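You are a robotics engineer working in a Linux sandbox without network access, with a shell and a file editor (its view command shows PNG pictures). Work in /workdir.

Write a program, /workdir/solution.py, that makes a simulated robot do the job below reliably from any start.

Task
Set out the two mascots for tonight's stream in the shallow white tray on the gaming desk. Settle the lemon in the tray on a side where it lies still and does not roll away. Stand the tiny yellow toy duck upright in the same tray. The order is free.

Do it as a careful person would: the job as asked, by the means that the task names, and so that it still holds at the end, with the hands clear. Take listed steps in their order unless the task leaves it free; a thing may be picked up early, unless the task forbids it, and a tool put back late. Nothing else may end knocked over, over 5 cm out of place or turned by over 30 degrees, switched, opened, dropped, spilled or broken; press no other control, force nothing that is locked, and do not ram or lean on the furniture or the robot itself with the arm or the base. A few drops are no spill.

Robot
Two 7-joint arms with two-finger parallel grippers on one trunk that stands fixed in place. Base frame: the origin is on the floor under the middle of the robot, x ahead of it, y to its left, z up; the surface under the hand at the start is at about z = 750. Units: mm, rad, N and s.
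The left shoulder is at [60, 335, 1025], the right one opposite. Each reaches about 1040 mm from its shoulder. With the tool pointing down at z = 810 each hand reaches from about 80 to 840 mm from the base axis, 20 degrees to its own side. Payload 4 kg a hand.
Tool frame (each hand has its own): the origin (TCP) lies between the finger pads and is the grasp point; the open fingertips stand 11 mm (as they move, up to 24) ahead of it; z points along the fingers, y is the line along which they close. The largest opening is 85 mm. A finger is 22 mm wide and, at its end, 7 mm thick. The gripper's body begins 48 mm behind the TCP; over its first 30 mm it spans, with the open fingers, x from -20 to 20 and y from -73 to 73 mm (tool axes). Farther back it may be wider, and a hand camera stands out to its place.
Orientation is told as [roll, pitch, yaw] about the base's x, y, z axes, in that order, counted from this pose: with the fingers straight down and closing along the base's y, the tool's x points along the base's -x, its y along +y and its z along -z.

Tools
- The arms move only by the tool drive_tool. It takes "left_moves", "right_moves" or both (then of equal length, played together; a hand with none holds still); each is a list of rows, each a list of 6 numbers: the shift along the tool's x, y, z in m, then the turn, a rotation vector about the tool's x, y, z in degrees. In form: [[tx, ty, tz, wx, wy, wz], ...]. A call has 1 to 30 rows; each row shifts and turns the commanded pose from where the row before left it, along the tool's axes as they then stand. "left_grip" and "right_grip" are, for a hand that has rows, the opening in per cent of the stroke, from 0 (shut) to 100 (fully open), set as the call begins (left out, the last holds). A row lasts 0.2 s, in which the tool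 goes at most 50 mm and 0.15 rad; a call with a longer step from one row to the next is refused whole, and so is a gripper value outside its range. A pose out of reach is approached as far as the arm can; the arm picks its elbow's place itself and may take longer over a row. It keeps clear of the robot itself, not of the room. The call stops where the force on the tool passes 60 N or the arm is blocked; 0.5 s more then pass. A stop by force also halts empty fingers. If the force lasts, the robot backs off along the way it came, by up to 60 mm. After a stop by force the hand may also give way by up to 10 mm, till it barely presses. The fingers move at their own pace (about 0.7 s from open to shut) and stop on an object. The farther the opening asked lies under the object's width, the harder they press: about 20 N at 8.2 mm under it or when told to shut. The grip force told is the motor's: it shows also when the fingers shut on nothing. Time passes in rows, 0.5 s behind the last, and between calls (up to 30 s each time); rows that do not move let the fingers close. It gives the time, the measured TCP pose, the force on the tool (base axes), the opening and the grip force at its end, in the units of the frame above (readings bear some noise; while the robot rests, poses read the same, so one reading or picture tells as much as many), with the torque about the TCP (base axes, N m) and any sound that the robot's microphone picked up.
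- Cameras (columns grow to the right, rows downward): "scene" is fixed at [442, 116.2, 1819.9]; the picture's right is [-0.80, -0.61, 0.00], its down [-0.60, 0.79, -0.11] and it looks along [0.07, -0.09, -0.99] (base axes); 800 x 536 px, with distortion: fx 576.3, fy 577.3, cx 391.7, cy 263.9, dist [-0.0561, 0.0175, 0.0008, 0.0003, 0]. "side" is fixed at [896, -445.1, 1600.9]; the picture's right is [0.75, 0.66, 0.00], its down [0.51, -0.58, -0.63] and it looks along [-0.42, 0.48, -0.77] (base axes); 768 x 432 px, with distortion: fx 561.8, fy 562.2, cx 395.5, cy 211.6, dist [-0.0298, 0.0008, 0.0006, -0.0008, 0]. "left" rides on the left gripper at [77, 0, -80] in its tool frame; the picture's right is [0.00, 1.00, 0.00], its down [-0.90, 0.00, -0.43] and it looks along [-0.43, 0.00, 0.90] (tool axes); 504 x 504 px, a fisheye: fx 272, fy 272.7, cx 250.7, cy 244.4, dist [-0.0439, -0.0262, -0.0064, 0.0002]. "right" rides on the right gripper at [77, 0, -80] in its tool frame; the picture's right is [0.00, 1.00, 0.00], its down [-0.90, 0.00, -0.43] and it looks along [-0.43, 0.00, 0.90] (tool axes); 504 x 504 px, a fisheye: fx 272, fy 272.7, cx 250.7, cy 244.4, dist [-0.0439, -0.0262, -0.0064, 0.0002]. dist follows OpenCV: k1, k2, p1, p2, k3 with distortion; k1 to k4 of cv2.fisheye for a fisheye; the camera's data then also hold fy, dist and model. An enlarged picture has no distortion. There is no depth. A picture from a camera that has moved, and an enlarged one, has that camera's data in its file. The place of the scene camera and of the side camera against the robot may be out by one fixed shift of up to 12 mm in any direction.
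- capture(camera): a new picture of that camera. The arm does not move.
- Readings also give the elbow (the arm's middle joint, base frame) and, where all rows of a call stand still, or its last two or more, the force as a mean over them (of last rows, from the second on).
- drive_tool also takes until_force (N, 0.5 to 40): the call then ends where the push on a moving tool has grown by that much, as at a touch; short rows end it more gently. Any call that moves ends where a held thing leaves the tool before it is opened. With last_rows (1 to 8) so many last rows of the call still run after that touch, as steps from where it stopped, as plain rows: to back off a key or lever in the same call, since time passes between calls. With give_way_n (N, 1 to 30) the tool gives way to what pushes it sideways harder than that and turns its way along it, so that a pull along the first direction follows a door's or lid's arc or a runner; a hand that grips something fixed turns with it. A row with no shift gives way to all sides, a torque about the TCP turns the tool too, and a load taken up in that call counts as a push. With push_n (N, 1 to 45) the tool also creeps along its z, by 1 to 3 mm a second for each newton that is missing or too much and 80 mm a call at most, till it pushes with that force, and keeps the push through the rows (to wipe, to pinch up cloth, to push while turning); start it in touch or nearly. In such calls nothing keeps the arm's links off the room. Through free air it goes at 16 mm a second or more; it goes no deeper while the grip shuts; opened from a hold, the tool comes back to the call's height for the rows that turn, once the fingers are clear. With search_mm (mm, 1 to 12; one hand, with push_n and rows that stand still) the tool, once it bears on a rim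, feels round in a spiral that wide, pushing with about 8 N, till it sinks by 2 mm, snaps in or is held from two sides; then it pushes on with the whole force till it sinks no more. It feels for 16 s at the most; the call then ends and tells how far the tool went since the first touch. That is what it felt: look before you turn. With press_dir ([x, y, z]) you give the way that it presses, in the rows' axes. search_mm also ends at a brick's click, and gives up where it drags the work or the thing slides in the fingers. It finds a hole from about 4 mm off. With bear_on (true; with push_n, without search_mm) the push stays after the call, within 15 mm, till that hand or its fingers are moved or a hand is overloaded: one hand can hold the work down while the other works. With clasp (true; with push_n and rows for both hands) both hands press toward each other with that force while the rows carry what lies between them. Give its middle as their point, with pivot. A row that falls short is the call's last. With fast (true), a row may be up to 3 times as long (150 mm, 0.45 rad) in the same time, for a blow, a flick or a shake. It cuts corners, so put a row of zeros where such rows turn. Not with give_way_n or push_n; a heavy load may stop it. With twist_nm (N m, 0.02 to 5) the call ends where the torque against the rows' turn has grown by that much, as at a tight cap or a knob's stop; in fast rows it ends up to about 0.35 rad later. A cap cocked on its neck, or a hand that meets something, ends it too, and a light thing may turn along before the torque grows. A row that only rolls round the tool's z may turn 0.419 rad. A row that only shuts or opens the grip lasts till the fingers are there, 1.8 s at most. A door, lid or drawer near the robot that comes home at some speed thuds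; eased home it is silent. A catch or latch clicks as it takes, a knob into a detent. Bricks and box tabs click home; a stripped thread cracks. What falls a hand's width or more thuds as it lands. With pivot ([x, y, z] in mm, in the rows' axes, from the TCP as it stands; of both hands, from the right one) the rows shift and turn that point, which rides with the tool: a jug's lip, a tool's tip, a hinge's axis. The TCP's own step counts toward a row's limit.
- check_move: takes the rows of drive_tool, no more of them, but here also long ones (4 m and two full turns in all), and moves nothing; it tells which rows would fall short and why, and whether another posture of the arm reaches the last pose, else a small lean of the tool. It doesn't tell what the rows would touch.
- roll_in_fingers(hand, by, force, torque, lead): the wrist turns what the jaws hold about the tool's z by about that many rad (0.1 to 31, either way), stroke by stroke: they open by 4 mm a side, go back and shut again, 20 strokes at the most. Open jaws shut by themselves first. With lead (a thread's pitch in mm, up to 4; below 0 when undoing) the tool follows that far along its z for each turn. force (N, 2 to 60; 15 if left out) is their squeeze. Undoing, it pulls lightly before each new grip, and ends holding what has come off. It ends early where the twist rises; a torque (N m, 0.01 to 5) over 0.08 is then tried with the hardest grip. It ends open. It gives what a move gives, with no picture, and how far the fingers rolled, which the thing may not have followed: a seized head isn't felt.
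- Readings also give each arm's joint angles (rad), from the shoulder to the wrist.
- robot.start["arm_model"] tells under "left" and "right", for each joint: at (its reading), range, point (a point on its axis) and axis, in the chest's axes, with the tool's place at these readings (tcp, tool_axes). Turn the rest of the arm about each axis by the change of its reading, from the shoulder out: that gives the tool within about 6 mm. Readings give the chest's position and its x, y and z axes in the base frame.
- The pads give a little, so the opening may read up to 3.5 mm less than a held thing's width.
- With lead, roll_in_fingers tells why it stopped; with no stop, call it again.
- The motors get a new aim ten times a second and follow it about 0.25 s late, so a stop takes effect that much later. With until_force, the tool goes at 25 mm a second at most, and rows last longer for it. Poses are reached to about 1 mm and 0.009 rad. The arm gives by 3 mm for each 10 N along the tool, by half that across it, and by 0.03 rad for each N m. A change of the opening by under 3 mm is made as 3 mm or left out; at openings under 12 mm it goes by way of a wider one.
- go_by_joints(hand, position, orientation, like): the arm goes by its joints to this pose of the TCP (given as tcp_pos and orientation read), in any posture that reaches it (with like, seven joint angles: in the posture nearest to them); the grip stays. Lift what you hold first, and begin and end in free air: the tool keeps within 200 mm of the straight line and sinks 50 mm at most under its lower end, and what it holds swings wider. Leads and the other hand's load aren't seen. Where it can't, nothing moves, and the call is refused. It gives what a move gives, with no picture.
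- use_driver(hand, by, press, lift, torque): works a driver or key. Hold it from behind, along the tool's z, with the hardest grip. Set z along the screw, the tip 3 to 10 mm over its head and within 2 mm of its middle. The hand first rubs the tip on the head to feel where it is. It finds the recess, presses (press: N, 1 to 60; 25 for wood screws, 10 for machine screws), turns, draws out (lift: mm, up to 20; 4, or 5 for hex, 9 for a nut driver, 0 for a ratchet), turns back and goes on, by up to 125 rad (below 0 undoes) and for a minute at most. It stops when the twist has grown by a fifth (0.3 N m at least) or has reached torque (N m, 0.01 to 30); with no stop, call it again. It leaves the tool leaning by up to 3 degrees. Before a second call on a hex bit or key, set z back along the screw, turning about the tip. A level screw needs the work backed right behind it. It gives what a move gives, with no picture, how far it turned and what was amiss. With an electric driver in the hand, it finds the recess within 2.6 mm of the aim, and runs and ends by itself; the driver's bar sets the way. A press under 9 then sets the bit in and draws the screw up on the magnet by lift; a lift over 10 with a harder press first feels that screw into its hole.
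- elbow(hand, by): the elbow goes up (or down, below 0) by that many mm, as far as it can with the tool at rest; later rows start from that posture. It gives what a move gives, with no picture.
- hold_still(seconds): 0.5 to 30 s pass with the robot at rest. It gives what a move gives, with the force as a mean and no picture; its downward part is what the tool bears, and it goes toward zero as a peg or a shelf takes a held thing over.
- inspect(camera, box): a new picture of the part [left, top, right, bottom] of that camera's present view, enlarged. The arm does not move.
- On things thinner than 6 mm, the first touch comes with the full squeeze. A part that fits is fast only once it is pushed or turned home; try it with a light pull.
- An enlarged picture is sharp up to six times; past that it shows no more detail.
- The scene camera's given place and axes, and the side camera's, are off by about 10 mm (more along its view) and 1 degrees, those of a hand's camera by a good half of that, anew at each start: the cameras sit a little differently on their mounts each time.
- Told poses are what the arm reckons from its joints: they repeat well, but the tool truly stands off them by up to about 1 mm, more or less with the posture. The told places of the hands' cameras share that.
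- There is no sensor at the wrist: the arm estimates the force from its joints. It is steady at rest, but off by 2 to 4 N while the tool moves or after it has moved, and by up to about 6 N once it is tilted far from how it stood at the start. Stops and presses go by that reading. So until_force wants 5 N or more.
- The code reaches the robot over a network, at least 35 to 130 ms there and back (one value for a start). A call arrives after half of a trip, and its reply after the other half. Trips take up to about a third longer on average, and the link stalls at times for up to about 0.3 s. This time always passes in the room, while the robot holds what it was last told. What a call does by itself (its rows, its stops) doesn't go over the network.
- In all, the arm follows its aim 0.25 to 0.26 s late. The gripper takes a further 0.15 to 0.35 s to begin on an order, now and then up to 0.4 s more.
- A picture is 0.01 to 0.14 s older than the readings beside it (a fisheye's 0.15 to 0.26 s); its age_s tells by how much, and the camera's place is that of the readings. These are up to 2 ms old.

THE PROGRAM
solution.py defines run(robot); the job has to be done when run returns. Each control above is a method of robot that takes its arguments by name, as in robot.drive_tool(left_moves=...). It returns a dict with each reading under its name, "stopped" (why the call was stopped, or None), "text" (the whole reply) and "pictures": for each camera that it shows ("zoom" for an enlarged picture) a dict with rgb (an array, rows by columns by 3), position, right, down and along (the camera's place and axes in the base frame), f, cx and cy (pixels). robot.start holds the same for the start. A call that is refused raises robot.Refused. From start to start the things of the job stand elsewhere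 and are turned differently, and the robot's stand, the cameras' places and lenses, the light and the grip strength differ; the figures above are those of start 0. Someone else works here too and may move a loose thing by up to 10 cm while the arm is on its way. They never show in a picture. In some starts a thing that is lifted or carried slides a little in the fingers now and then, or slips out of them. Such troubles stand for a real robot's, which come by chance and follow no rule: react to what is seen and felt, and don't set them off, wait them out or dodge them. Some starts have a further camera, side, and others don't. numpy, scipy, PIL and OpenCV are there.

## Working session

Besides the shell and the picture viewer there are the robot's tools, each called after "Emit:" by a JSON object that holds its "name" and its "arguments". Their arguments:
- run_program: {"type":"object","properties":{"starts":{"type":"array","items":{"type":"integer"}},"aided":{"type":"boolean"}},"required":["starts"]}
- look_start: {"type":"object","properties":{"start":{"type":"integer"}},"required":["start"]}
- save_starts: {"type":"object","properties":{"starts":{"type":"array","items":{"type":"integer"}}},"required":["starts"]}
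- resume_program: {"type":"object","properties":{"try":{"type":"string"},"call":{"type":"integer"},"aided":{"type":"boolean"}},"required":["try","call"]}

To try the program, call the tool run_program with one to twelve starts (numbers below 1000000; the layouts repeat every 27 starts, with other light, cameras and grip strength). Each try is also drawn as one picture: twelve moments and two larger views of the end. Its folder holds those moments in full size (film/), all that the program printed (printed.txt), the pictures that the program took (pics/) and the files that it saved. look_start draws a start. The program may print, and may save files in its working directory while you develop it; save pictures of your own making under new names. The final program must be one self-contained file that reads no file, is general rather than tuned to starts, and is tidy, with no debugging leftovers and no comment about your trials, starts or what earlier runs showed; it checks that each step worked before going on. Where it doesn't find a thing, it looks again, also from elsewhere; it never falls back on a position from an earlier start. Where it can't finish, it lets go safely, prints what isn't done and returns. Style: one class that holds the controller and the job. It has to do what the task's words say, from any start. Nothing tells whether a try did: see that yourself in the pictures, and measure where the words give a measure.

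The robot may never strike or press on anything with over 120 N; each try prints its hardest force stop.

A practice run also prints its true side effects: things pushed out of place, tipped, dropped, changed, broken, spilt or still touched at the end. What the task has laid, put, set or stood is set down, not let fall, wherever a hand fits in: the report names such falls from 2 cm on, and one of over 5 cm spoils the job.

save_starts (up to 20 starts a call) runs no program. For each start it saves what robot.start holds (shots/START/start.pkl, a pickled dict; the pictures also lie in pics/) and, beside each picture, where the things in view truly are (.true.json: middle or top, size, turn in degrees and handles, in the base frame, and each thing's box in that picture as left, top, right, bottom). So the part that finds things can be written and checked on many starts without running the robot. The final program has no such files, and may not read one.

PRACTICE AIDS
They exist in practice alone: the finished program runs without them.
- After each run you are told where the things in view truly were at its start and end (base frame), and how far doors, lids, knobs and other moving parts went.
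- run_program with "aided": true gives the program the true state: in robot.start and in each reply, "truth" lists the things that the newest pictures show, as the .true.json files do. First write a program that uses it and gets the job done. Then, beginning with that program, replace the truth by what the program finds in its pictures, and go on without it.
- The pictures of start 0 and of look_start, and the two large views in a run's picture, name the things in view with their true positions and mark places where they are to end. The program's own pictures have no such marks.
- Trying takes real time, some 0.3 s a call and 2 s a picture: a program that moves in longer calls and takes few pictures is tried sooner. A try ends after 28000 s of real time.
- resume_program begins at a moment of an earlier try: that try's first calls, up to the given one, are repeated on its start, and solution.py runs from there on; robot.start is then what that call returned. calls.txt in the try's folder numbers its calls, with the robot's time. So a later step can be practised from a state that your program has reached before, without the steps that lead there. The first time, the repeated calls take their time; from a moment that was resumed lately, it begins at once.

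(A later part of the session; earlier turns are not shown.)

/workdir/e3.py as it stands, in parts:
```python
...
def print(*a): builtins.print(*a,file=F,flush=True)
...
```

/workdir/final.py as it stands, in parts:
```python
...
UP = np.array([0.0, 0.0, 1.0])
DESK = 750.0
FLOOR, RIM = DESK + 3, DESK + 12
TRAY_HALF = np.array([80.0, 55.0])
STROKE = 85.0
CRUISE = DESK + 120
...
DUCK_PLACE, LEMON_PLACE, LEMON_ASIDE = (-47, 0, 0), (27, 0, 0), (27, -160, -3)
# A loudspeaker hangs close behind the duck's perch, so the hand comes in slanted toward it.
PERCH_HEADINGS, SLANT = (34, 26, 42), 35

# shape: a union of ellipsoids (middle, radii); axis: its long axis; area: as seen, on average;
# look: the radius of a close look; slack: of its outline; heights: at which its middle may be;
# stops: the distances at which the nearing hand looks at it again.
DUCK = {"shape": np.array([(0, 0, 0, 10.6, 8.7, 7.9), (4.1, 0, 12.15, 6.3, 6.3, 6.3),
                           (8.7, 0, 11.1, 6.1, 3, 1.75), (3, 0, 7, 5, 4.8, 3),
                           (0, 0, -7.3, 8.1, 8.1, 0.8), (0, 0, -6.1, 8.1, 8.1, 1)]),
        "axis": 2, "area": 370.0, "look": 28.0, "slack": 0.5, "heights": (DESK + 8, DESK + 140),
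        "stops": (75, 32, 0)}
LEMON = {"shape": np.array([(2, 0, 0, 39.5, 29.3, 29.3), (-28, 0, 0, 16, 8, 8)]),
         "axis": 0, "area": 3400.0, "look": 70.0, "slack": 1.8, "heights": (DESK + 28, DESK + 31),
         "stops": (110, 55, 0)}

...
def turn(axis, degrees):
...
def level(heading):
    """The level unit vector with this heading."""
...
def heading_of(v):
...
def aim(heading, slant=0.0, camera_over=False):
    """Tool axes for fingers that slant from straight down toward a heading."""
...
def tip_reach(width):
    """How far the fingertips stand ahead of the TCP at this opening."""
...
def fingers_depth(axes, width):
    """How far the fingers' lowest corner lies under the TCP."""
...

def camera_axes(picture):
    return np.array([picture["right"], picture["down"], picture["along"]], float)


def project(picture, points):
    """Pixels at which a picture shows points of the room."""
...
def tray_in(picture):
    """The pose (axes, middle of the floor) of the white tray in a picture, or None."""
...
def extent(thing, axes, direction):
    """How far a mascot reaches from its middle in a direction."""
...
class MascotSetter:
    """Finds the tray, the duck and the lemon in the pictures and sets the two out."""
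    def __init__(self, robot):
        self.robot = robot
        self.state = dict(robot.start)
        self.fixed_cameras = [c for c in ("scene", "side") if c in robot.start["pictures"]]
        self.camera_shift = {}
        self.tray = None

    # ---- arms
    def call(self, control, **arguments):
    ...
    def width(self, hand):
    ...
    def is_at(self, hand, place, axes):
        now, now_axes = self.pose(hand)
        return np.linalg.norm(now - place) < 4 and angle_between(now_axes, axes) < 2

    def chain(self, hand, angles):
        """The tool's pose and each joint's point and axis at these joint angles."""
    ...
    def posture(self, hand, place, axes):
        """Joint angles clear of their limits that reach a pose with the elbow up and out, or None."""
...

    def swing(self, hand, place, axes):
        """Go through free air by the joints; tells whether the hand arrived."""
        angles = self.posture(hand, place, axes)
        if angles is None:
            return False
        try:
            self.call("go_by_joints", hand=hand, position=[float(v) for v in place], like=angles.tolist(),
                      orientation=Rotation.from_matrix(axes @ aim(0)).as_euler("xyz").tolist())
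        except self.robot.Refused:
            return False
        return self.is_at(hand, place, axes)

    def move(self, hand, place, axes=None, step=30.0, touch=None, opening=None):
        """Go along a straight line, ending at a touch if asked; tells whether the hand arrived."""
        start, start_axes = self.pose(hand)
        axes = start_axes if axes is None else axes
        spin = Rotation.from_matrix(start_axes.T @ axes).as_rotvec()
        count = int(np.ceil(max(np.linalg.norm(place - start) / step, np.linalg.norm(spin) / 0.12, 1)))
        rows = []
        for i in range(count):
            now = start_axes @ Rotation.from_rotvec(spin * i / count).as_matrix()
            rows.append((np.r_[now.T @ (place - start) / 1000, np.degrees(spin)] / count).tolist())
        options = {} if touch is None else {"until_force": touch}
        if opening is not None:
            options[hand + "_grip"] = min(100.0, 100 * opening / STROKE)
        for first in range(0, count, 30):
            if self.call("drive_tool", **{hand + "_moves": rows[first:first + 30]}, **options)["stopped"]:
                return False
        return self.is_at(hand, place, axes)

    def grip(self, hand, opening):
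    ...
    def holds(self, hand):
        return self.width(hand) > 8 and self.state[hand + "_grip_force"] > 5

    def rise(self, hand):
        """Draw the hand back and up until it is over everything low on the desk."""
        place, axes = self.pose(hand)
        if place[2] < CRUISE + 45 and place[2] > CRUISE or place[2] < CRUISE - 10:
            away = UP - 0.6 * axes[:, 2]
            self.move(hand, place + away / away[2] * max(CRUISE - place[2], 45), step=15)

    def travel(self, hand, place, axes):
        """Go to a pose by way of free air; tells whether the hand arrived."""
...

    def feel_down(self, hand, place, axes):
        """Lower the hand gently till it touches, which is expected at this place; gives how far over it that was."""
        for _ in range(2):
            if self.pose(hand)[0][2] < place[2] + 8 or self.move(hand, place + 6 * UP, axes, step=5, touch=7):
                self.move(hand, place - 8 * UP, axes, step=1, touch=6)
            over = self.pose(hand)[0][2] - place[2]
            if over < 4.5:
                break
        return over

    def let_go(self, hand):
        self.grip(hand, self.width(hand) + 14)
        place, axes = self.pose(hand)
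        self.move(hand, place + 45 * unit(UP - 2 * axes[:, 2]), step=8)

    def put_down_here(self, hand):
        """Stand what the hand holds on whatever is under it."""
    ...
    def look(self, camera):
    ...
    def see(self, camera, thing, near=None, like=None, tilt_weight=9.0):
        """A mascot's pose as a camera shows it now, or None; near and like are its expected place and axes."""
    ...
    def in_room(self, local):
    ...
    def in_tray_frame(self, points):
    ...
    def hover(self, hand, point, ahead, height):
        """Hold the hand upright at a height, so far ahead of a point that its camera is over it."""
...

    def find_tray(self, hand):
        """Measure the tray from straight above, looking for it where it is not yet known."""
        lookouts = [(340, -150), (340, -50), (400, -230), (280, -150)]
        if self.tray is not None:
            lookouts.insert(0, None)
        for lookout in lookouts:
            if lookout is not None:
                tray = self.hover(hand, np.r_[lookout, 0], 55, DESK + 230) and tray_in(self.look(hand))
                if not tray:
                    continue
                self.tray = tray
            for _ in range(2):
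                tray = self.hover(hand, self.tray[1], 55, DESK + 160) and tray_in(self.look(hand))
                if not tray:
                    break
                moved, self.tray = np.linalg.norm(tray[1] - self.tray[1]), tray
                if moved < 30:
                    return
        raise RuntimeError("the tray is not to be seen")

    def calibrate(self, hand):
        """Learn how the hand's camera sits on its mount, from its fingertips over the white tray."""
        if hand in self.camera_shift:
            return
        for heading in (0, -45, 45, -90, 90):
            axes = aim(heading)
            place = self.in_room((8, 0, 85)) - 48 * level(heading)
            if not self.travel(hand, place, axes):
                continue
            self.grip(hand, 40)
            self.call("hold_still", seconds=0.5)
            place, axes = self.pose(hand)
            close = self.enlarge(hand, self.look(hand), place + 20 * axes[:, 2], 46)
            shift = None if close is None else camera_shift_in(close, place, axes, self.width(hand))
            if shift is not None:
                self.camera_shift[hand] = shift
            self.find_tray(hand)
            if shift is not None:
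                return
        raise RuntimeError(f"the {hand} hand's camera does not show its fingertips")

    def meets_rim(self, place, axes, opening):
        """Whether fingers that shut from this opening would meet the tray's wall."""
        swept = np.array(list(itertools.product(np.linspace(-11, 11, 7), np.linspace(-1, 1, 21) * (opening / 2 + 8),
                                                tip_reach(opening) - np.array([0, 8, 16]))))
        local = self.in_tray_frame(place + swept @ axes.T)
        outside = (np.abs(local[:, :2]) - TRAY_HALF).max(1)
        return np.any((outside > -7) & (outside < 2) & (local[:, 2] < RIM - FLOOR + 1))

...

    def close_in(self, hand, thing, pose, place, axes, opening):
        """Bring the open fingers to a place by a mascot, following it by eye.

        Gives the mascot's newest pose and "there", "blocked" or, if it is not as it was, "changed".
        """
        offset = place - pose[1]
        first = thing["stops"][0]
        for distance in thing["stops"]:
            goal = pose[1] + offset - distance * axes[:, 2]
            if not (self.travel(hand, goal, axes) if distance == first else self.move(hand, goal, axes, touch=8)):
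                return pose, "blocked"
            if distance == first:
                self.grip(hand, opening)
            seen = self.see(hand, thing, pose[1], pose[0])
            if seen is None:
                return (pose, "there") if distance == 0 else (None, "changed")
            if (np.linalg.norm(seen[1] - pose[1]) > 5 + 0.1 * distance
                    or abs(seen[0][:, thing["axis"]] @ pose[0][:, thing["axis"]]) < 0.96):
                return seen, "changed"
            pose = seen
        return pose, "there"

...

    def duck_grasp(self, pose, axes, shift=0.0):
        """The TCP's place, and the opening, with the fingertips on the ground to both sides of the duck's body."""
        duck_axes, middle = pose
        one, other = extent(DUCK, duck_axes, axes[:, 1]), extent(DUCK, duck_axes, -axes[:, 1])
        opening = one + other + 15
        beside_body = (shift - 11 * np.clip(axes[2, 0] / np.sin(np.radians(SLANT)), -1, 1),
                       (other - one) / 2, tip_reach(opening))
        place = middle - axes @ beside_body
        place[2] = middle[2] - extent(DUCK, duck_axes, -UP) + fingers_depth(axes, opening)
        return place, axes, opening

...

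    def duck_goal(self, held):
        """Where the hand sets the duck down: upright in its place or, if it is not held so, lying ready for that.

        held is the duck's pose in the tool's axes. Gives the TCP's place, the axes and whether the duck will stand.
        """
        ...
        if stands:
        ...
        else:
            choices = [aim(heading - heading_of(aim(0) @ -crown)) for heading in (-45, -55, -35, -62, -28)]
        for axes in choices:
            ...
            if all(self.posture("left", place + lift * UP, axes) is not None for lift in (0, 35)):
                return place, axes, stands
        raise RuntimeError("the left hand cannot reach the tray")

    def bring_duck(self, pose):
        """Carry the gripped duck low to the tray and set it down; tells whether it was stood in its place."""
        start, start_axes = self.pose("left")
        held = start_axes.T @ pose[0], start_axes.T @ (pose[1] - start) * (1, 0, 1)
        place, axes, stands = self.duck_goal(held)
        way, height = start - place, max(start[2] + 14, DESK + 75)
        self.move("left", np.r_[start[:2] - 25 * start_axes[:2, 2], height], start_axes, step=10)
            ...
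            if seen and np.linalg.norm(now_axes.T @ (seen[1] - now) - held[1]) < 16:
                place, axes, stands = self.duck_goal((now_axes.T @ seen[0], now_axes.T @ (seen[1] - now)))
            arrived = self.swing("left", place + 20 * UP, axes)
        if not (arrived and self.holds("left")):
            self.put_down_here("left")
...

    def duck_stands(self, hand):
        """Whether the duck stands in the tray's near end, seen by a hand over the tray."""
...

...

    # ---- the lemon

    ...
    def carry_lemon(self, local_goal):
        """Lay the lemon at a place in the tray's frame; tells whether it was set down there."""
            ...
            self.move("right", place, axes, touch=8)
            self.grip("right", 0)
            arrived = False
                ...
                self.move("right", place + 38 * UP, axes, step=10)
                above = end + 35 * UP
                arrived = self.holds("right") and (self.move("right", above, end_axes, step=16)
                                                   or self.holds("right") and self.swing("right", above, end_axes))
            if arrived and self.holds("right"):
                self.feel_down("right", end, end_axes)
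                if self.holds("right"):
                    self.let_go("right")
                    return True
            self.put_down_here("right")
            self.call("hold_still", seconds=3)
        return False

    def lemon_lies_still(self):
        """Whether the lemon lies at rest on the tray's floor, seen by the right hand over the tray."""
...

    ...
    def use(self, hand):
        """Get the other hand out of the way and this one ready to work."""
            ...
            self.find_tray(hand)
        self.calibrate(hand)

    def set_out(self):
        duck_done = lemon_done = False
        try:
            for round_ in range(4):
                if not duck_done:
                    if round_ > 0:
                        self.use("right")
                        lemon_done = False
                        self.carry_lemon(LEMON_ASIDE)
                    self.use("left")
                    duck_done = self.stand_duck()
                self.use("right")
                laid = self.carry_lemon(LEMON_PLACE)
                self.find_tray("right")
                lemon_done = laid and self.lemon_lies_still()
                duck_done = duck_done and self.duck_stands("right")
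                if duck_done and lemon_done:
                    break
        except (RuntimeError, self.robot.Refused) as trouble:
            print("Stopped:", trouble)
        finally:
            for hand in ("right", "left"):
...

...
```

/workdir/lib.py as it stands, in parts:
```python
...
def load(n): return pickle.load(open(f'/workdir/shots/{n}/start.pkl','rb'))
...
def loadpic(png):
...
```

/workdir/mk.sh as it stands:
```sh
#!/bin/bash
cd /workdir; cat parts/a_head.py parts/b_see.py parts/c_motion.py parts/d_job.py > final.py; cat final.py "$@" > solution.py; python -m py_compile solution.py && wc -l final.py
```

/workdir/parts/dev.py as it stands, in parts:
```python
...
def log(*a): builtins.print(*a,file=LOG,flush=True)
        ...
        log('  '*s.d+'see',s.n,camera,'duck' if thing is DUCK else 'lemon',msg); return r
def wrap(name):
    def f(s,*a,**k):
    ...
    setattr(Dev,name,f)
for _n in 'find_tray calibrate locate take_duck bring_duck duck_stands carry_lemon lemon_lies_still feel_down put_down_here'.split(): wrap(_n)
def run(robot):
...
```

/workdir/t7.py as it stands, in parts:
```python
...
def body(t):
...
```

```bash
cd /workdir; ls runs/009_start13/pics | head -40 | tr '\n' ' '; grep -h -A1 'take_duck => held' -B1 runs/00[89]_*/log.txt | grep -oE 'w [0-9.]+ [0-9.]+' | awk '{print $3}' | sort -n | uniq | tr '\n' ' '; grep -vE '^ *\. ' runs/009_start13/log.txt | awk '/^calibrate right/{f=1} f' | grep -E 'lemon|feel' | head -40 | cut -c1-130
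```

```text
000_left.json 000_left.png 000_right.json 000_right.png 000_scene.json 000_scene.png 000_side.json 000_side.png 003_left.json 003_left.png 006_left.json 006_left.png 013_left.json 013_left.png 014_zoom.json 014_zoom.png 018_left.json 018_left.png 019_left.json 019_left.png 020_zoom.json 020_zoom.png 024_left.json 024_left.png 025_zoom.json 025_zoom.png 028_left.json 028_left.png 029_zoom.json 029_zoom.png 032_left.json 032_left.png 033_zoom.json 033_zoom.png 037_left.json 037_left.png 038_zoom.json 038_zoom.png 041_left.json 041_left.png 19.8 23.6 25.0 25.6 26.7 28.7 32.7 37.2 38.5 38.6 38.7 38.8 38.9 39.0 39.1 39.2 39.3 39.4 40.6 carry_lemon
    see 464 right lemon [ 285.9 -306.9  778.9] yaw -109 tilt 6 crown 71 ERR [-1.1  2.1  0.9] true tilt 0
    see 468 right lemon [ 286.5 -309.2  778. ] yaw -109 tilt 2 crown 71 ERR [-0.5 -0.2  0. ] true tilt 0
  see 473 right lemon [ 288.2 -309.6  778.3] yaw -111 tilt 5 crown 69 ERR [ 1.2 -0.6  0.3] true tilt 0
  see 476 right lemon [ 288.  -309.8  778.3] yaw -111 tilt 7 crown 69 ERR [ 1.  -0.8  0.3] true tilt 0
  see 479 right lemon [ 287.5 -309.9  778. ] yaw -110 tilt 11 crown 70 ERR [ 0.5 -0.9  0. ] true tilt 0
  feel_down right
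  feel_down => 6.068123518808989
carry_lemon => True
lemon_lies_still
  see 493 right lemon [ 367.7 -161.5  778. ] yaw -2 tilt 3 crown 178 ERR [-3.3  0.5 -3. ] true tilt 1
  see 496 right lemon [ 367.6 -161.6  778. ] yaw -2 tilt 3 crown 178 ERR [-3.4  0.4 -3. ] true tilt 1
lemon_lies_still => True
carry_lemon
    see 498 right lemon [ 367.6 -161.5  778. ] yaw -2 tilt 3 crown 178 ERR [-3.4  0.5 -3. ] true tilt 1
    see 502 right lemon [ 367.6 -161.4  778. ] yaw -3 tilt 2 crown 177 ERR [-3.4  0.6 -3. ] true tilt 1
  see 508 right lemon None
    see 510 right lemon None
    see 513 scene lemon None
    see 515 side lemon None
    see 519 right lemon None
    see 522 scene lemon None
    see 524 side lemon None
    see 527 right lemon None
    see 530 scene lemon None
    see 532 side lemon None
    see 534 right lemon None
    see 537 scene lemon None
    see 539 side lemon None
carry_lemon => False
carry_lemon
    see 597 right lemon [ 372.6 -157.5  778. ] yaw 171 tilt 1 crown -9 ERR [ 1.6  4.5 -3. ] true tilt 1
    see 600 right lemon [ 367.1 -162.1  778. ] yaw -3 tilt 1 crown 177 ERR [-3.9 -0.1 -3. ] true tilt 1
  see 606 right lemon None
    see 608 right lemon None
    see 611 scene lemon None
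    see 613 side lemon None
    see 617 right lemon None
    see 620 scene lemon None
    see 622 side lemon None
```

```bash
cd /workdir; cat > t13.py <<'E'
from lib import *
from mont import mont
import final as F
B={'laptop':(275,18,137.5,192.5,0,774),'keys':(262,28,12,122,0,777),'lid':(430,18,25,193,0,1040),'ctrl':(235,375,75,95,8,812),'box':(392,430,48,70,-5,849),'pad':(18,248,97,85,-4,777)}
def draw(p,o):
    im=(255*(p['rgb']/255.)**0.6).astype(np.uint8)[...,::-1].copy(); im=cv2.resize(im,None,fx=1.5,fy=1.5)
    for k,(x,y,a,b,yaw,top) in B.items():
        c=np.array([(a,b,0),(-a,b,0),(-a,-b,0),(a,-b,0)])@F.turn(F.UP,yaw).T+o+(x,y,0)
        L=[(c[i]+(0,0,top),c[(i+1)%4]+(0,0,top)) for i in range(4)]+[(c[i]+(0,0,top),c[i]+(0,0,750)) for i in range(4)]
        for u,v in L:
            P=u+np.linspace(0,1,30)[:,None]*(v-u); P=P[((P-p['position'])@p['along'])>0.45*np.linalg.norm(P-p['position'],axis=1)]
            if len(P)>1: cv2.polylines(im,[(project(p,P)*1.5).astype(np.int32)],False,(0,255,0),1)
    return im
import glob,sys
d='runs/009_start13'; import pickle
fs=sorted(glob.glob(d+'/pics/*_left.png'))
ims=[]
for f in fs:
    p=loadpic(f)
    if len(ims)<2 and int(f.split('/')[-1][:3])in (24,) or (abs(p['position'][0]-510)<40 and p['position'][1]<0 and p['position'][2]<920 and len(ims)<2):
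        R=np.array([-np.array(p['down'])*0.9-0.43*p['along'],p['right'],0.9*p['along']-0.43*p['down']]).T
        p['position']=p['position']+R@[1.8,-0.6,5.1]; ims.append(draw(p,np.array([340,-160,0]))); print(f,p['position'])
cv2.imwrite('v/a.png',np.hstack(ims))
E
python t13.py
```

```text
runs/009_start13/pics/024_left.png [554.112165  138.0060732 991.7961802]
runs/009_start13/pics/063_left.png [514.5476067 -30.5745939 897.4073942]
```

View /workdir/v/a.png

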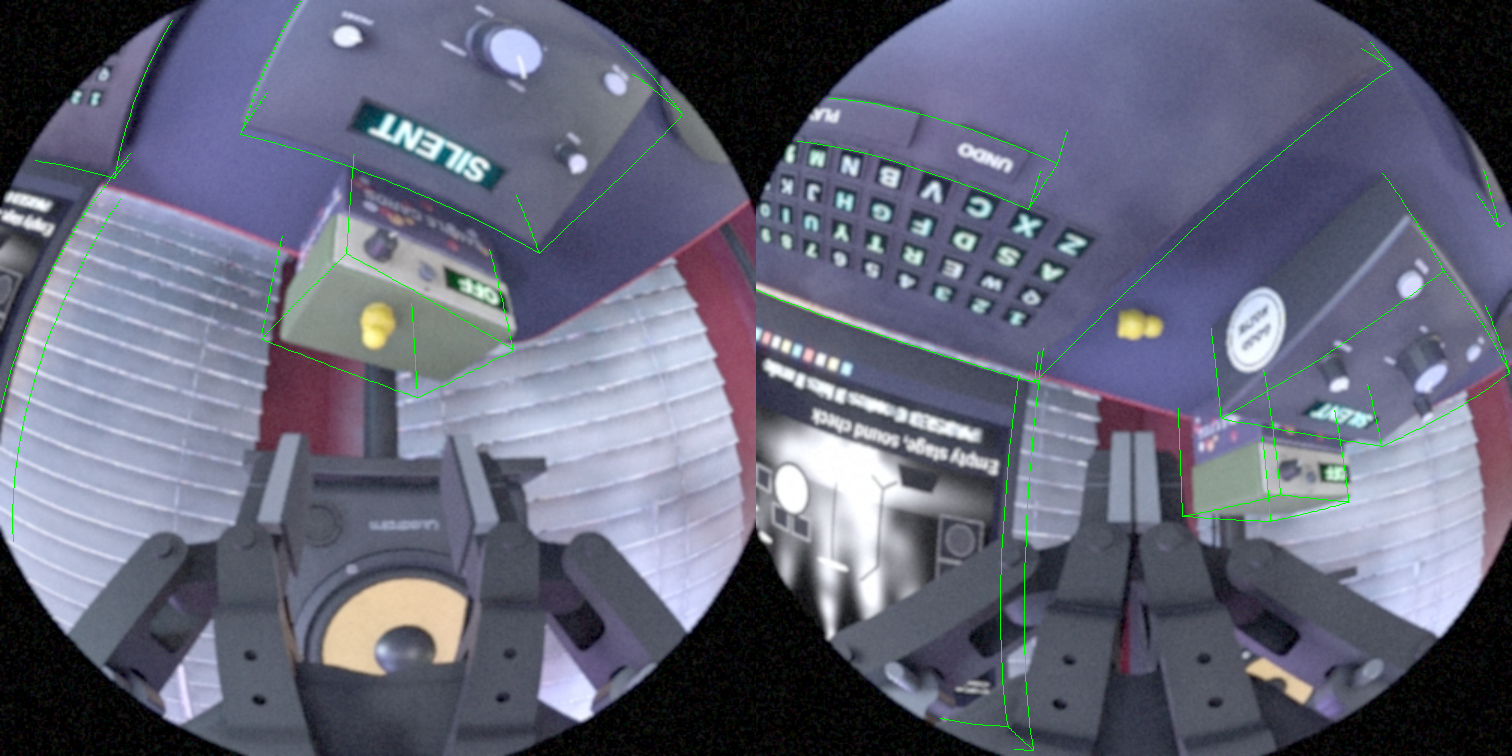

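```bash
cd /workdir; sed 's/q \[[^]]*\]//' runs/009_start13/log.txt | cut -c1-135 | grep -B9 'take_duck => blocked' | head -90
```

```text
  . 223 go l t345 [ 392.  -161.3  909.7]  F [1.1 0.1 0. ] w 34.5 0.2 
find_tray => (array([ 337.5, -161.8,  753. ]), np.float64(-0.5))
locate left
  see 226 left duck [ 329.3 -147.8  758. ] yaw -145 tilt 93 crown 124 ERR [-2.2 -0.9 -2.8] true tilt 96
  . 227 dr l t348 [ 392.4 -161.6  955.6]  F [ 0.8 -0.1 -0.7] w 34.5 0.0 
  . 228 go l t349 [ 384.5 -147.3  887.3]  F [-0.1 -0.3  1.4] w 34.5 0.0 
  see 230 left duck [ 329.5 -148.3  759.9] yaw -145 tilt 94 crown 123 ERR [-2.  -1.3 -1.1] true tilt 96
locate => True
take_duck
take_duck => blocked
--
  . 288 go l t459 [ 394.7 -160.6  910.3]  F [-1.  -1.1 -0.1] w 34.0 0.1 
find_tray => (array([ 339.6, -160.4,  753. ]), np.float64(-0.7))
locate left
  see 291 left duck [ 330.6 -146.5  758. ] yaw -144 tilt 92 crown 125 ERR [-2.  -0.7 -2.8] true tilt 96
  . 292 dr l t462 [ 394.  -160.3  955.4]  F [-1.1  0.3  0. ] w 34.0 0.0 
  . 293 go l t463 [ 385.8 -146.1  888.2]  F [ 0.8 -2.   1.3] w 34.0 0.1 
  see 295 left duck [ 330.7 -147.   760.2] yaw -144 tilt 94 crown 125 ERR [-1.9 -1.2 -0.9] true tilt 96
locate => True
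take_duck
take_duck => blocked
--
  . 353 go l t573 [ 395.7 -159.6  909.6]  F [-2.3 -0.5  0.1] w 34.0 0.1 
find_tray => (array([ 340.8, -159.9,  753. ]), np.float64(-0.9))
locate left
  see 356 left duck [ 332.2 -146.5  758. ] yaw -144 tilt 93 crown 125 ERR [-2.3 -0.6 -2.9] true tilt 96
  . 357 dr l t576 [ 395.4 -159.5  955.5]  F [-1.3  0.1  0.6] w 34.0 0.0 
  . 358 go l t577 [ 387.6 -146.7  887.5]  F [-0.8 -0.2  1.7] w 34.0 0.0 
  see 360 left duck [ 332.5 -147.1  759.2] yaw -144 tilt 94 crown 125 ERR [-2.1 -1.3 -1.9] true tilt 96
locate => True
take_duck
take_duck => blocked
--
  . 418 go l t687 [ 394.6 -161.3  910.6]  F [-1.1  0.   1. ] w 34.5 0.0 
find_tray => (array([ 339.7, -161.2,  753. ]), np.float64(-0.9))
locate left
  see 421 left duck [ 334.2 -145.6  758. ] yaw -144 tilt 92 crown 125 ERR [-2.4 -0.8 -2.8] true tilt 96
  . 422 dr l t690 [ 395.1 -160.9  954.7]  F [-1.3  0.2  0.1] w 34.5 0.2 
  . 423 go l t691 [ 388.9 -145.2  888.1]  F [ 0.7  0.1 -0.1] w 34.5 0.0 
  see 425 left duck [ 334.  -146.2  759. ] yaw -144 tilt 93 crown 125 ERR [-2.5 -1.3 -2. ] true tilt 96
locate => True
take_duck
take_duck => blocked
--
  . 699 go l t962 [ 398.5 -157.4  910.2]  F [-1.6 -0.4  1.1] w 41.2 0.0 
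find_tray => (array([ 341.3, -160.4,  753. ]), np.float64(-1.0))
locate left
  see 702 left duck [ 350.5 -158.1  758. ] yaw 46 tilt 85 crown 136 ERR [-1.5 -1.  -1.6] true tilt 107
  . 703 dr l t965 [ 398.1 -158.   954.9]  F [-0.6  1.7  1.1] w 41.2 0.0 
  . 704 go l t966 [ 405.8 -157.6  887.8]  F [-1.7 -0.4  1. ] w 41.2 0.0 
  see 706 left duck [ 350.5 -157.9  758.8] yaw 45 tilt 84 crown 135 ERR [-1.5 -0.9 -0.7] true tilt 107
locate => True
take_duck
take_duck => blocked
--
  . 966 go l t1363 [ 397.4 -158.7  909.7]  F [-0.5 -0.8  2.7] w 41.2 0.0 
find_tray => (array([ 343.8, -159.4,  753. ]), np.float64(-0.9))
locate left
  see 969 left duck [ 351.  -160.2  759.1] yaw -135 tilt 92 crown 134 ERR [-2.  -1.1 -1.8] true tilt 96
  . 970 dr l t1366 [ 397.2 -158.5  954.9]  F [-0.1 -0.1  0.7] w 41.2 0.0 
  . 971 go l t1367 [ 406.6 -160.1  889.4]  F [-1.5  1.4  1.5] w 41.2 0.1 
  see 973 left duck [ 350.9 -160.7  759.6] yaw -135 tilt 94 crown 134 ERR [-2.1 -1.6 -1.4] true tilt 96
locate => True
take_duck
take_duck => blocked
--
  . 1148 go l t1633 [ 399.1 -157.5  910.2]  F [-0.3  0.4 -0.8] w 34.0 0.1 
find_tray => (array([ 343.4, -157.6,  753. ]), np.float64(-0.2))
locate left
  see 1151 left duck [ 337.1 -144.6  758. ] yaw -148 tilt 93 crown 121 ERR [-2.3 -0.5 -2.8] true tilt 96
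  . 1152 dr l t1635 [ 398.2 -157.6  955.3]  F [-1.  -0.2 -0.1] w 34.0 0.0 
  . 1153 go l t1637 [ 392.4 -144.6  887.7]  F [-0.3 -0.9  0.9] w 33.5 0.2 
  see 1155 left duck [ 337.  -144.9  758.9] yaw -148 tilt 93 crown 121 ERR [-2.3 -0.8 -2.1] true tilt 96
locate => True
take_duck
take_duck => blocked
```

```bash
cd /workdir; cat > t14.py <<'E'
from lib import *
import final as F
from final import *
class R: pass
def mk(n):
    r=R(); r.start=load(n); return MascotSetter(r)
if __name__=='__main__':
  m=mk(0); lo,hi=np.array(m.robot.start['arm_model']['left']['range']).T
  H=list(range(-120,31,10)); print(' '*16+' '.join('%4d'%h for h in H))
  for tx in (290,340,390):
    for ty in (-110,-210):
      for lx in (0,30):
        row=[]
        for h in H:
            ax=aim(h,55,True); p=np.array([tx+lx,ty,776.])-11*level(h); mg=9
            for P in (p,p+6*UP-75*ax[:,2],np.r_[(p-75*ax[:,2])[:2],870],np.r_[(p-25*level(h))[:2],830]):
                q=m.posture('left',P,ax)
                mg=-1 if q is None or mg<0 else min(mg,np.minimum(q-lo,hi-q).min())
            row.append('   -' if mg<0 else '%4.0f'%(100*mg))
        print(tx,ty,'%3d'%lx,'   ',' '.join(row))
E
python t14.py
```

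```text
                -120 -110 -100  -90  -80  -70  -60  -50  -40  -30  -20  -10    0   10   20   30
290 -110   0       29    -   10    -    -    -    -    -    -    -   10   12   19   26   30   29
290 -110  30       40   13    -   14    -    -    -    -    -    9   11   14   21   28   33   32
290 -210   0       46   16   13   16   13    -    9   17   21   27   34   41   48   43   28   11
290 -210  30       57   30   11   12   19    -   12   18   23   29   36   43   50   46   32   14
340 -110   0       47   23   10   11    -    -    -    -    -    9    9   16   23   30   35   33
340 -110  30       56   36    -    9   12    -    -    -    -   11   12   19   26   33   38   36
340 -210   0       64   39   13    9   20    -   14   19   24   30   37   44   51   49   34   16
340 -210  30       72   52   19   10   11    -   11   22   27   32   40   47   54   52   37   19
390 -110   0       62   44   15   12   16    -    -    -    -   14   14   21   28   35   41   37
390 -110  30       69   55   30   12   11   14    -    -    -   13   17   25   32   39   45   39
390 -210   0       77   59   29   10   11    -    9   24   30   34   41   49   56   54   39   21
390 -210  30       85   70   44   16   23   16   11   27   33   37   44   52   59   57   41   23
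```

```bash
cd /workdir; sed -i 's/range(-120,31,10)/range(-180,-79,10)/' t14.py; python t14.py; cat > parts/p1.py <<'E'

def run(robot):
    for seq in ((71,51),(71,56.5,51),(71,62,56.5,51),(71,59,56),(71,58,52)):
        o=[]
        for k in range(7):
            for w in seq:
                r=robot.drive_tool(right_moves=[[0]*6],right_grip=100*w/85)
                if w<58: o.append('%.0f/%.0f'%(r['right_width'],r['right_grip_force']))
        print(seq,' '.join(o))
    robot.drive_tool(right_moves=[[0]*6],right_grip=85)
E
./mk.sh parts/p1.py
```

```text
                -180 -170 -160 -150 -140 -130 -120 -110 -100  -90  -80
290 -110   0        -   27   48   66   60   49   29    -   10    -    -
290 -110  30        -   16   39   60   65   57   40   13    -   14    -
290 -210   0        -    -   38   63   77   67   46   16   13   16   13
290 -210  30        -    -   25   54   79   73   57   30   11   12   19
340 -110   0        -    -   32   54   69   61   47   23   10   11    -
340 -110  30        -    -   20   45   67   67   56   36    -    9   12
340 -210   0        -    -   13   48   73   77   64   39   13    9   20
340 -210  30        -    -    -   36   65   83   72   52   19   10   11
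390 -110   0        -    -    9   38   61   71   62   44   15   12   16
390 -110  30        -    -    -   25   52   75   69   55   30   12   11
390 -210   0        -    -    -   25   58   84   77   59   29   10   11
390 -210  30        -    -    -    -   47   76   85   70   44   16   23
870 final.py
```

Emit:
{"name": "resume_program", "arguments": {"try": "runs/009_start17", "call": 87}}

```text
start 17: the program ran to its end; ended at 248 s after 106 calls; force stops 0; side effects: none; picture: runs/014_start17/film.png
truly, at the start (base frame, mm): lemon middle [315.0, -258.0, 778.0], turned 101.0 degrees; badge blanks tray top [390.0, -110.0, 753.0], turned -90.0 degrees; toy duck middle [804.0, 272.0, 862.0], turned 109.0 degrees; monitor mono key middle [585.0, 194.0, 790.0], slid to -0.0 (shut 0.0, open 3.0); headphone level knob middle [644.0, 201.0, 808.0], turned to 40.0 degrees (shut 0.0, open 270.0); stream pad desk key middle [450.0, 148.0, 772.0], slid to -0.0 (shut 0.0, open 3.0); monitor volume knob middle [604.0, 262.0, 803.0], turned to 90.0 degrees (shut 0.0, open 270.0); stream pad booth key middle [448.0, 121.0, 772.0], slid to -0.0 (shut 0.0, open 3.0); stream pad intro key middle [452.0, 174.0, 772.0], slid to -0.0 (shut 0.0, open 3.0); stream pad break key middle [446.0, 95.0, 772.0], slid to -0.0 (shut 0.0, open 3.0); stream pad live key middle [454.0, 200.0, 772.0], slid to -0.0 (shut 0.0, open 3.0); stream pad cam one key middle [424.0, 149.0, 772.0], slid to -0.0 (shut 0.0, open 3.0); stream pad cam two key middle [422.0, 123.0, 772.0], slid to -0.0 (shut 0.0, open 3.0); stream pad clip key middle [426.0, 176.0, 772.0], slid to -0.0 (shut 0.0, open 3.0); stream pad end key middle [444.0, 68.0, 772.0], slid to -0.0 (shut 0.0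, open 3.0); stream pad chat key middle [420.0, 97.0, 772.0], slid to -0.0 (shut 0.0, open 3.0)
truly, at the end (base frame, mm): lemon middle [314.0, -257.0, 778.0], turned 106.0 degrees; badge blanks tray top [390.0, -110.0, 753.0], turned -90.0 degrees; toy duck middle [339.0, -109.0, 766.0], turned 39.0 degrees; finger ring middle [365.0, -381.0, 752.0], turned -90.0 degrees; badge blanks tray middle [390.0, -110.0, 756.0], turned -90.0 degrees; midi keyboard c three key middle [562.0, -320.0, 777.0], turned to -0.0 degrees (shut 0.0, open 4.0); midi keyboard d three key middle [557.0, -341.0, 777.0], turned to -0.0 degrees (shut 0.0, open 4.0); stream pad booth key middle [448.0, 121.0, 772.0], slid to -0.0 (shut 0.0, open 3.0); stream pad break key middle [446.0, 95.0, 772.0], slid to -0.0 (shut 0.0, open 3.0); stream pad cam two key middle [422.0, 123.0, 772.0], slid to -0.0 (shut 0.0, open 3.0); stream pad chat key middle [420.0, 97.0, 772.0], slid to -0.0 (shut 0.0, open 3.0); stream pad desk key middle [450.0, 148.0, 772.0], slid to -0.0 (shut 0.0, open 3.0); stream pad end key middle [444.0, 68.0, 772.0], slid to -0.0 (shut 0.0, open 3.0); stream pad cam one key middle [424.0, 149.0, 772.0], slid to -0.0 (shut 0.0, open 3.0); stream pad ads key middle [418.0, 70.0, 772.0], slid to -0.0 (shut 0.0, open 3.0); stream pad intro key middle [452.0, 174.0, 772.0], slid to -0.0 (shut 0.0, open 3.0)
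truly, parts that move: monitor mono key slides from 0 (shut) to 3 (open) mm: -0 at the start, -0 to -0 on the way, -0 at the end; headphone level knob turns from 0 (shut) to 270 (open) degrees: 40 at the start, 40 to 40 on the way, 40 at the end; stream pad desk key slides from 0 (shut) to 3 (open) mm: -0 at the start, -0 to -0 on the way, -0 at the end; monitor volume knob turns from 0 (shut) to 270 (open) degrees: 90 at the start, 90 to 90 on the way, 90 at the end; stream pad booth key slides from 0 (shut) to 3 (open) mm: -0 at the start, -0 to -0 on the way, -0 at the end; stream pad intro key slides from 0 (shut) to 3 (open) mm: -0 at the start, -0 to -0 on the way, -0 at the end; stream pad break key slides from 0 (shut) to 3 (open) mm: -0 at the start, -0 to -0 on the way, -0 at the end; stream pad live key slides from 0 (shut) to 3 (open) mm: -0 at the start, -0 to -0 on the way, -0 at the end
(71, 51) 54/16 54/14 54/14 54/12 54/14 54/14 54/14
(71, 56.5, 51) 57/1 54/15 57/0 54/13 57/0 54/12 57/0 54/14 57/2 54/13 57/0 54/14 57/0 54/14
(71, 62, 56.5, 51) 57/0 54/14 57/0 54/13 57/0 54/14 57/0 54/18 57/0 54/9 57/0 54/16 57/0 54/11
(71, 59, 56) 56/0 57/0 57/1 57/0 57/0 57/0 56/1
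(71, 58, 52) 54/11 54/16 54/9 54/11 54/10 55/8 54/10
```

```bash
cd /workdir
python - <<'E'
import re
def sub(f,a,b):
    s=open(f).read(); assert s.count(a)==1,(f,a,s.count(a)); open(f,'w').write(s.replace(a,b))
def between(f,a,b,new):
    s=open(f).read(); i=s.index(a); j=s.index(b,i); open(f,'w').write(s[:i]+new+s[j:])
A,C,D='parts/a_head.py','parts/c_motion.py','parts/d_job.py'
sub(A,'''PERCH_HEADINGS, SLANT = (34, 26, 42), 35
''','''PERCH_HEADINGS, SLANT = (34, 26, 42), 35
# The hand can stand up a lying duck whose foot points this way, give or take 22 degrees.
RIGHTING = -130

# The desk's equipment as boxes, from the tray: middle (x, y), half sizes, turn and top.
# Fingertips may touch the laptop's base and the perch, but not the keys, lid, mixer, pad or loudspeaker.
FLAT_TOPS = ((275, 18, 138, 193, 0, 774), (388, 432, 48, 68, -5, 849))
KEEP_OFF = ((262, 28, 12, 122, 0, 777), (430, 18, 25, 193, 0, 1040), (235, 375, 75, 95, 8, 816),
            (18, 248, 97, 85, -4, 779), (493, 507, 100, 95, 28, 1200))
# The duck's way from the perch, low over open ground on which it can be picked up again.
ROUTE = ((368, 388, 135), (360, 320, 135), (328, 182, 77), (200, 160, 77), (70, 90, 77))
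''')
sub(A,'''def camera_axes(picture):''','''def hand_points(width):
    """Points (tool axes) that fill the hand, its camera and the gap between its fingers."""
    tip, half = tip_reach(width), width / 2
    # Each slice has its middle and half size along x, its half size along y, and its z.
    slices = ((0, 11, half + 8, tip), (0, 11, half + 8, tip - 8), (0, 12, half + 14, tip - 17),
              (0, 15, half + 26, tip - 36), (0, 20, half + 31, tip - 56), (0, 20, half + 28, -60),
              (0, 42, 45, -85), (0, 45, 45, -140), (77, 22, 22, -62), (77, 22, 22, -100))
    return np.array([(x + i * half_x, j * half_y, z) for x, half_x, half_y, z in slices
                     for i in np.linspace(-1, 1, 7) for j in np.linspace(-1, 1, 21)])


def camera_axes(picture):''')
sub(C,"        self.tray = None\n","        self.tray = self.desk = None\n")
between(C,"    def swing(","    def move(",'''    def swing(self, hand, place, axes):
        """Go through free air by the joints or, if that is refused, along a line; tells whether the hand arrived."""
        angles = self.posture(hand, place, axes)
        if angles is None:
            return False
        try:
            self.call("go_by_joints", hand=hand, position=place.tolist(), like=angles.tolist(),
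                      orientation=Rotation.from_matrix(axes @ aim(0)).as_euler("xyz").tolist())
            return self.is_at(hand, place, axes)
        except self.robot.Refused:
            start, now = self.pose(hand)[0], np.array(self.state[hand + "_joint angles"])
            stages = [(start + share * (place - start), self.chain(hand, now + share * (angles - now))[1])
                      for share in (1 / 3, 2 / 3)]
            return all(self.move(hand, *stage, step=20) for stage in stages + [(place, axes)])

''')
sub(C,"step=30.0, touch=None, opening=None):","step=30.0, touch=None):")
sub(C,'''        if opening is not None:
            options[hand + "_grip"] = min(100.0, 100 * opening / STROKE)
''','')
sub(C,'''self.state[hand + "_grip_force"] > 5

''','''self.state[hand + "_grip_force"] > 3

    def hold_gently(self, hand):
        """Close the fingers on the lemon in steps until they hold it firmly, as a full squeeze would bruise it."""
        for opening in (62, 56.5, 51, 45.5):
            if self.state[hand + "_grip_force"] < 8 and opening < self.width(hand) - 4:
                self.grip(hand, opening)
        return self.holds(hand)

''')
sub(C,"if place[2] < CRUISE + 45 and place[2] > CRUISE or place[2] < CRUISE - 10:","if place[2] < CRUISE + 45:")
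between(C,"    def feel_down(","    def let_go(",'''    def feel_down(self, hand, place, axes):
        """Lower the hand until it touches, as it should at this place; tells whether it got that far."""
        loaded = self.holds(hand)
        for _ in range(2):
            if self.pose(hand)[0][2] < place[2] + 8 or self.move(hand, place + 6 * UP, axes, step=5, touch=7):
                self.move(hand, place - 8 * UP, axes, step=1, touch=6)
            if self.pose(hand)[0][2] < place[2] + 4.5:
                return True
            if loaded and not self.holds(hand):
                break
        return False

''')
between(D,"    def find_tray(","    def calibrate(",'''    def find_tray(self, hand):
        """Measure the tray from straight above, searching the desk's front where it is not as expected."""
        lookouts = [(340, -150), (340, -50), (400, -230), (280, -150)]
        for lookout in lookouts if self.tray is None else [None] + lookouts:
            if lookout is not None:
                tray = self.hover(hand, np.r_[lookout, 0], 55, DESK + 230) and tray_in(self.look(hand))
                if not tray:
                    continue
                self.tray = tray
            for _ in range(2):
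                tray = self.hover(hand, self.tray[1], 55, DESK + 168) and tray_in(self.look(hand))
                if not tray:
                    break
                moved, self.tray = np.linalg.norm(tray[1] - self.tray[1]), tray
                if moved < 30:
                    return
        raise RuntimeError("the tray is not to be seen")

''')
between(D,"    def meets_rim(","    def close_in(",'''    def on_desk(self, local):
        return self.desk[1] + self.desk[0] @ local

    def in_desk_frame(self, points):
        return (points - self.desk[1]) @ self.desk[0]

    def ground(self, points, boxes, margin):
        """The heights of desk, tray and these boxes under points, with the things widened by a margin."""
        outside = (np.abs(self.in_tray_frame(points)[..., :2]) - TRAY_HALF).max(-1)
        heights = np.select([outside < -5 - margin / 2, outside < margin / 2], [FLOOR, RIM + 1.5], DESK)
        for x, y, half_x, half_y, yaw, top in boxes:
            local = (self.in_desk_frame(points) - (x, y, 0)) @ turn(UP, yaw)
            inside = np.all(np.abs(local[..., :2]) < (half_x + margin, half_y + margin), -1)
            heights = np.maximum(heights, top * inside)
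        return heights

    # ---- finding and nearing a mascot

    def look_closely(self, hand, thing, point):
        """A mascot's pose from close by, keeping the hand away from the tall things at the desk's back."""
        along, across, _ = self.in_desk_frame(point)
        if along > 180 or across > 280:
            views = [aim(heading, SLANT) for heading in (PERCH_HEADINGS[0], 0)]
            there = any(self.travel(hand, point - 150 * axes[:, 2], axes) for axes in views)
        else:
            there = self.hover(hand, point, 55, point[2] + 138)
        return self.see(hand, thing, point) if there else None

    def locate(self, hand, thing):
        """Search for a mascot with all cameras and from several places, and measure it from close by."""
        for lookout in (None,) + thing["lookouts"]:
            if lookout and not self.travel(hand, self.on_desk(lookout[:3]), aim(*lookout[3:])):
                continue
            for camera in [hand] + self.fixed_cameras:
                rough = self.see(camera, thing)
                pose = rough and self.look_closely(hand, thing, rough[1])
                if pose:
                    return pose
        return None

''')
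sub(A,'''# stops: the distances at which the nearing hand looks at it again.''','''# stops: the distances at which the nearing hand looks at it again;
# lookouts: places (from the tray), headings and slants from which a hand searches for it.''')
sub(A,'''"stops": (75, 32, 0)}''','''"stops": (75, 32, 0),
        "lookouts": ((200, 260, 250, 30, 25), (60, 0, 200, 0, 0), (300, 240, 200, 20, 10),
                     (220, 130, 220, 0, 10), (100, 200, 240, 45, 0), (30, -90, 240, -20, 10))}''')
sub(A,'''"stops": (110, 55, 0)}''','''"stops": (110, 55, 0),
         "lookouts": ((90, -200, 240, -45, 0), (60, 0, 240, 0, 0), (60, -330, 260, -90, 0))}''')
between(D,"    def duck_grasp(","    def duck_goal(",'''    def duck_grasp(self, pose, axes, shift):
        """The TCP's place and the opening with the fingertips on the ground to both sides of the duck's body.

        The last value tells how much higher the hand would have to be to clear the things round it.
        """
        duck_axes, middle = pose
        one, other = extent(DUCK, duck_axes, axes[:, 1]), extent(DUCK, duck_axes, -axes[:, 1])
        opening = one + other + 15
        low_edge = -11 * np.clip(axes[2, 0] / np.sin(np.radians(SLANT)), -1, 1)
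        place = middle - axes @ (low_edge + shift, (other - one) / 2, tip_reach(opening))
        seen, known = middle[2] - extent(DUCK, duck_axes, -UP), self.ground(middle, FLAT_TOPS, 0)
        place[2] = (known if abs(known - seen) < 6 else seen) + fingers_depth(axes, opening)
        points = place + hand_points(opening) @ axes.T
        depths = self.ground(points, FLAT_TOPS + KEEP_OFF, 4) - points[:, 2]
        return place, opening, 0 if perched(pose) else max(depths.max().round(), 0)

    def duck_grasps(self, pose):
        """Tool axes in which the hand can take the duck, each with a shift of the pads along it, best first."""
        duck_axes, middle = pose
        lying = duck_axes[2, 2] < 0.8
        lengthwise = heading_of(-duck_axes[:, 2] if lying else duck_axes[:, 0])
        ways = [(aim(heading, SLANT), 0) for heading in PERCH_HEADINGS]
        if not perched(pose):
            turns = ((0, 3), (0, -3), (90, 0), (45, 0), (135, 0), (90, 5), (90, -5), (0, 7), (0, -7), (90, 8), (90, -8))
            ways = [(aim((lengthwise + across + 70) % 180 - 70), shift) for across, shift in turns]
            ways += [(axes @ turn(UP, 180), -shift) for axes, shift in ways]
            ways += [(aim(heading, slant), 0) for slant in (18, SLANT) for heading in range(-30, 121, 15)]
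        if lying and abs(lengthwise - RIGHTING) < 22 and np.all(np.abs(self.in_tray_frame(middle)[:2]) < (50, 28)):
            ways.insert(0, (aim(lengthwise, 90 - SLANT, camera_over=True), 0))

        def reachable(way):
            place, axes = self.duck_grasp(pose, *way)[0], way[0]
            return all(self.posture("left", place - back * axes[:, 2], axes) is not None for back in (0, 110))

        ways.sort(key=lambda way: self.duck_grasp(pose, *way)[2])
        return list(itertools.islice(filter(reachable, ways), 4))

    def take_duck(self, pose, axes, shift):
        """Grip the duck; gives its newest pose and "held", "blocked" or "changed"."""
        place, opening, lift = self.duck_grasp(pose, axes, shift)
        pose, outcome = self.close_in("left", DUCK, pose, place + (6 + min(lift, 11)) * UP, axes, opening)
        if outcome != "there":
            return pose, outcome
        place, _, lift = self.duck_grasp(pose, axes, shift)
        place[2] += lift if lift < 12 else 0
        self.move("left", place + 6 * UP, axes, touch=8)
        if lift > 0:
            self.move("left", place, axes, step=1, touch=6)
        elif self.feel_down("left", place, axes):
            self.move("left", self.pose("left")[0] + 1.2 * UP, axes)
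        else:
            return pose, "blocked"
        self.grip("left", 0)
        if self.holds("left") and self.width("left") < opening - 6:
            return pose, "held"
        self.grip("left", opening)
        return None, "blocked"

''')
sub(D,"choices = [aim(heading - heading_of(aim(0) @ -crown)) for heading in (-45, -55, -35, -62, -28)]","choices = [aim(RIGHTING + off - heading_of(aim(0) @ -crown)) for off in (0, 8, -8, 16, -16)]")
between(D,"        way, height = start - place","            now, now_axes = self.pose",'''        distance = np.linalg.norm(self.in_desk_frame(start)[:2])
        route = [(self.on_desk(point), start_axes if point[0] > 100 else axes)
                 for point in ROUTE if np.linalg.norm(point[:2]) < distance - 20]
        self.move("left", start + max(14, DESK + 78 - start[2]) * UP, start_axes, step=10)
        arrived = all(self.holds("left") and self.swing("left", *waypoint)
                      for waypoint in route + [(place + 32 * UP, axes)])
        if arrived:
''')
sub(A,"def camera_axes(picture):",'''def perched(pose):
    return pose[1][2] > DESK + 80


def camera_axes(picture):''')
between(D,"    def duck_stands(","    # ---- the lemon",'''    def standing_duck(self, hand):
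        """How far along the tray the duck stands upright in it, seen by a hand over the tray, or None."""
        pose = self.see(hand, DUCK, self.in_room(DUCK_PLACE) + 8 * UP)
        if pose is None or pose[0][2, 2] < 0.94:
            return None
        local = self.in_tray_frame(pose[1])
        return local[0] if np.all(np.abs(local) < (*(TRAY_HALF - 10), 16)) else None

    def stand_duck(self):
        """Stand the duck in the tray's near end, wherever and however it is; tells whether it stands there."""
        pose, blocked = None, 0
        for _ in range(20):
            pose = pose or self.locate("left", DUCK)
            grasps = pose and self.duck_grasps(pose)
            if not grasps:
                return False
            pose, outcome = self.take_duck(pose, *grasps[blocked % len(grasps)])
            blocked += outcome == "blocked"
            if outcome == "held":
                self.bring_duck(pose)
                pose, blocked = None, 0
                self.call("hold_still", seconds=1.5)
                self.find_tray("left")
                along = self.standing_duck("left")
                if along is not None and along < DUCK_PLACE[0] + 12:
                    return True
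        return False

''')
between(D,'''        if not (arrived and self.holds("left")):''',"    def standing_duck(",'''        if arrived and self.holds("left"):
            self.feel_down("left", place, axes)
            self.let_go("left")
        self.put_down_here("left")

''')
sub(D,'"""Carry the gripped duck low to the tray and set it down; tells whether it was stood in its place."""','"""Carry the gripped duck low to the tray and set it down there."""')
sub(D,"place, axes, stands = self.duck_goal(held)","place, axes = self.duck_goal(held)")
sub(D,"place, axes, stands = self.duck_goal((","place, axes = self.duck_goal((")
sub(D,"return place, axes, stands","return place, axes")
sub(D,"Gives the TCP's place, the axes and whether the duck will stand.","Gives the TCP's place and the tool's axes.")
between(D,'''            self.grip("right", 0)''',"    def lemon_lies_still",'''            above = end + 35 * UP
            if self.hold_gently("right"):
                self.move("right", place + 38 * UP, axes, step=10)
            arrived = self.hold_gently("right") and self.move("right", above, end_axes, step=16)
            if self.hold_gently("right") and (arrived or self.swing("right", above, end_axes)):
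                self.feel_down("right", end, end_axes)
                self.let_go("right")
                return True
            self.put_down_here("right")
            self.call("hold_still", seconds=3)
        return False

''')
between(D,"        self.calibrate(hand)\n","        except (RuntimeError",'''        self.calibrate(hand)
        self.desk = self.desk or self.tray

    def set_out(self):
        """Stand the duck first, while the hand has room in the tray, then lay the lemon, and check both."""
        duck_done = lemon_done = False
        try:
            self.use("left")
            duck_done = self.stand_duck()
            for _ in range(4):
                self.use("right")
                if not self.carry_lemon(LEMON_PLACE):
                    break
                self.find_tray("right")
                lemon_done = self.lemon_lies_still()
                if duck_done and self.standing_duck("right") is None:
                    duck_done = lemon_done = False
                    self.carry_lemon(LEMON_ASIDE)
                    self.use("left")
                    duck_done = self.stand_duck()
                if lemon_done:
                    break
''')
s=open('parts/dev.py').read().replace("bring_duck duck_stands","bring_duck standing_duck")
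s=s.replace("def wrap(name):","""    def duck_grasps(s,pose):
        r=super().duck_grasps(pose); log('  '*s.d+'grasps',[('hd %.0f sl %.0f sh %d lift %.0f'%(heading_of(-a[:,0]),np.degrees(np.arccos(min(1,-a[2,2]))),sh,s.duck_grasp(pose,a,sh)[2])) for a,sh in r[:2]]); return r
def wrap(name):""")
open('parts/dev.py','w').write(s)
E
./mk.sh parts/dev.py; python -m pyflakes final.py 2>/dev/null; cp final.py final_v2.py
```

```text
906 final.py
```

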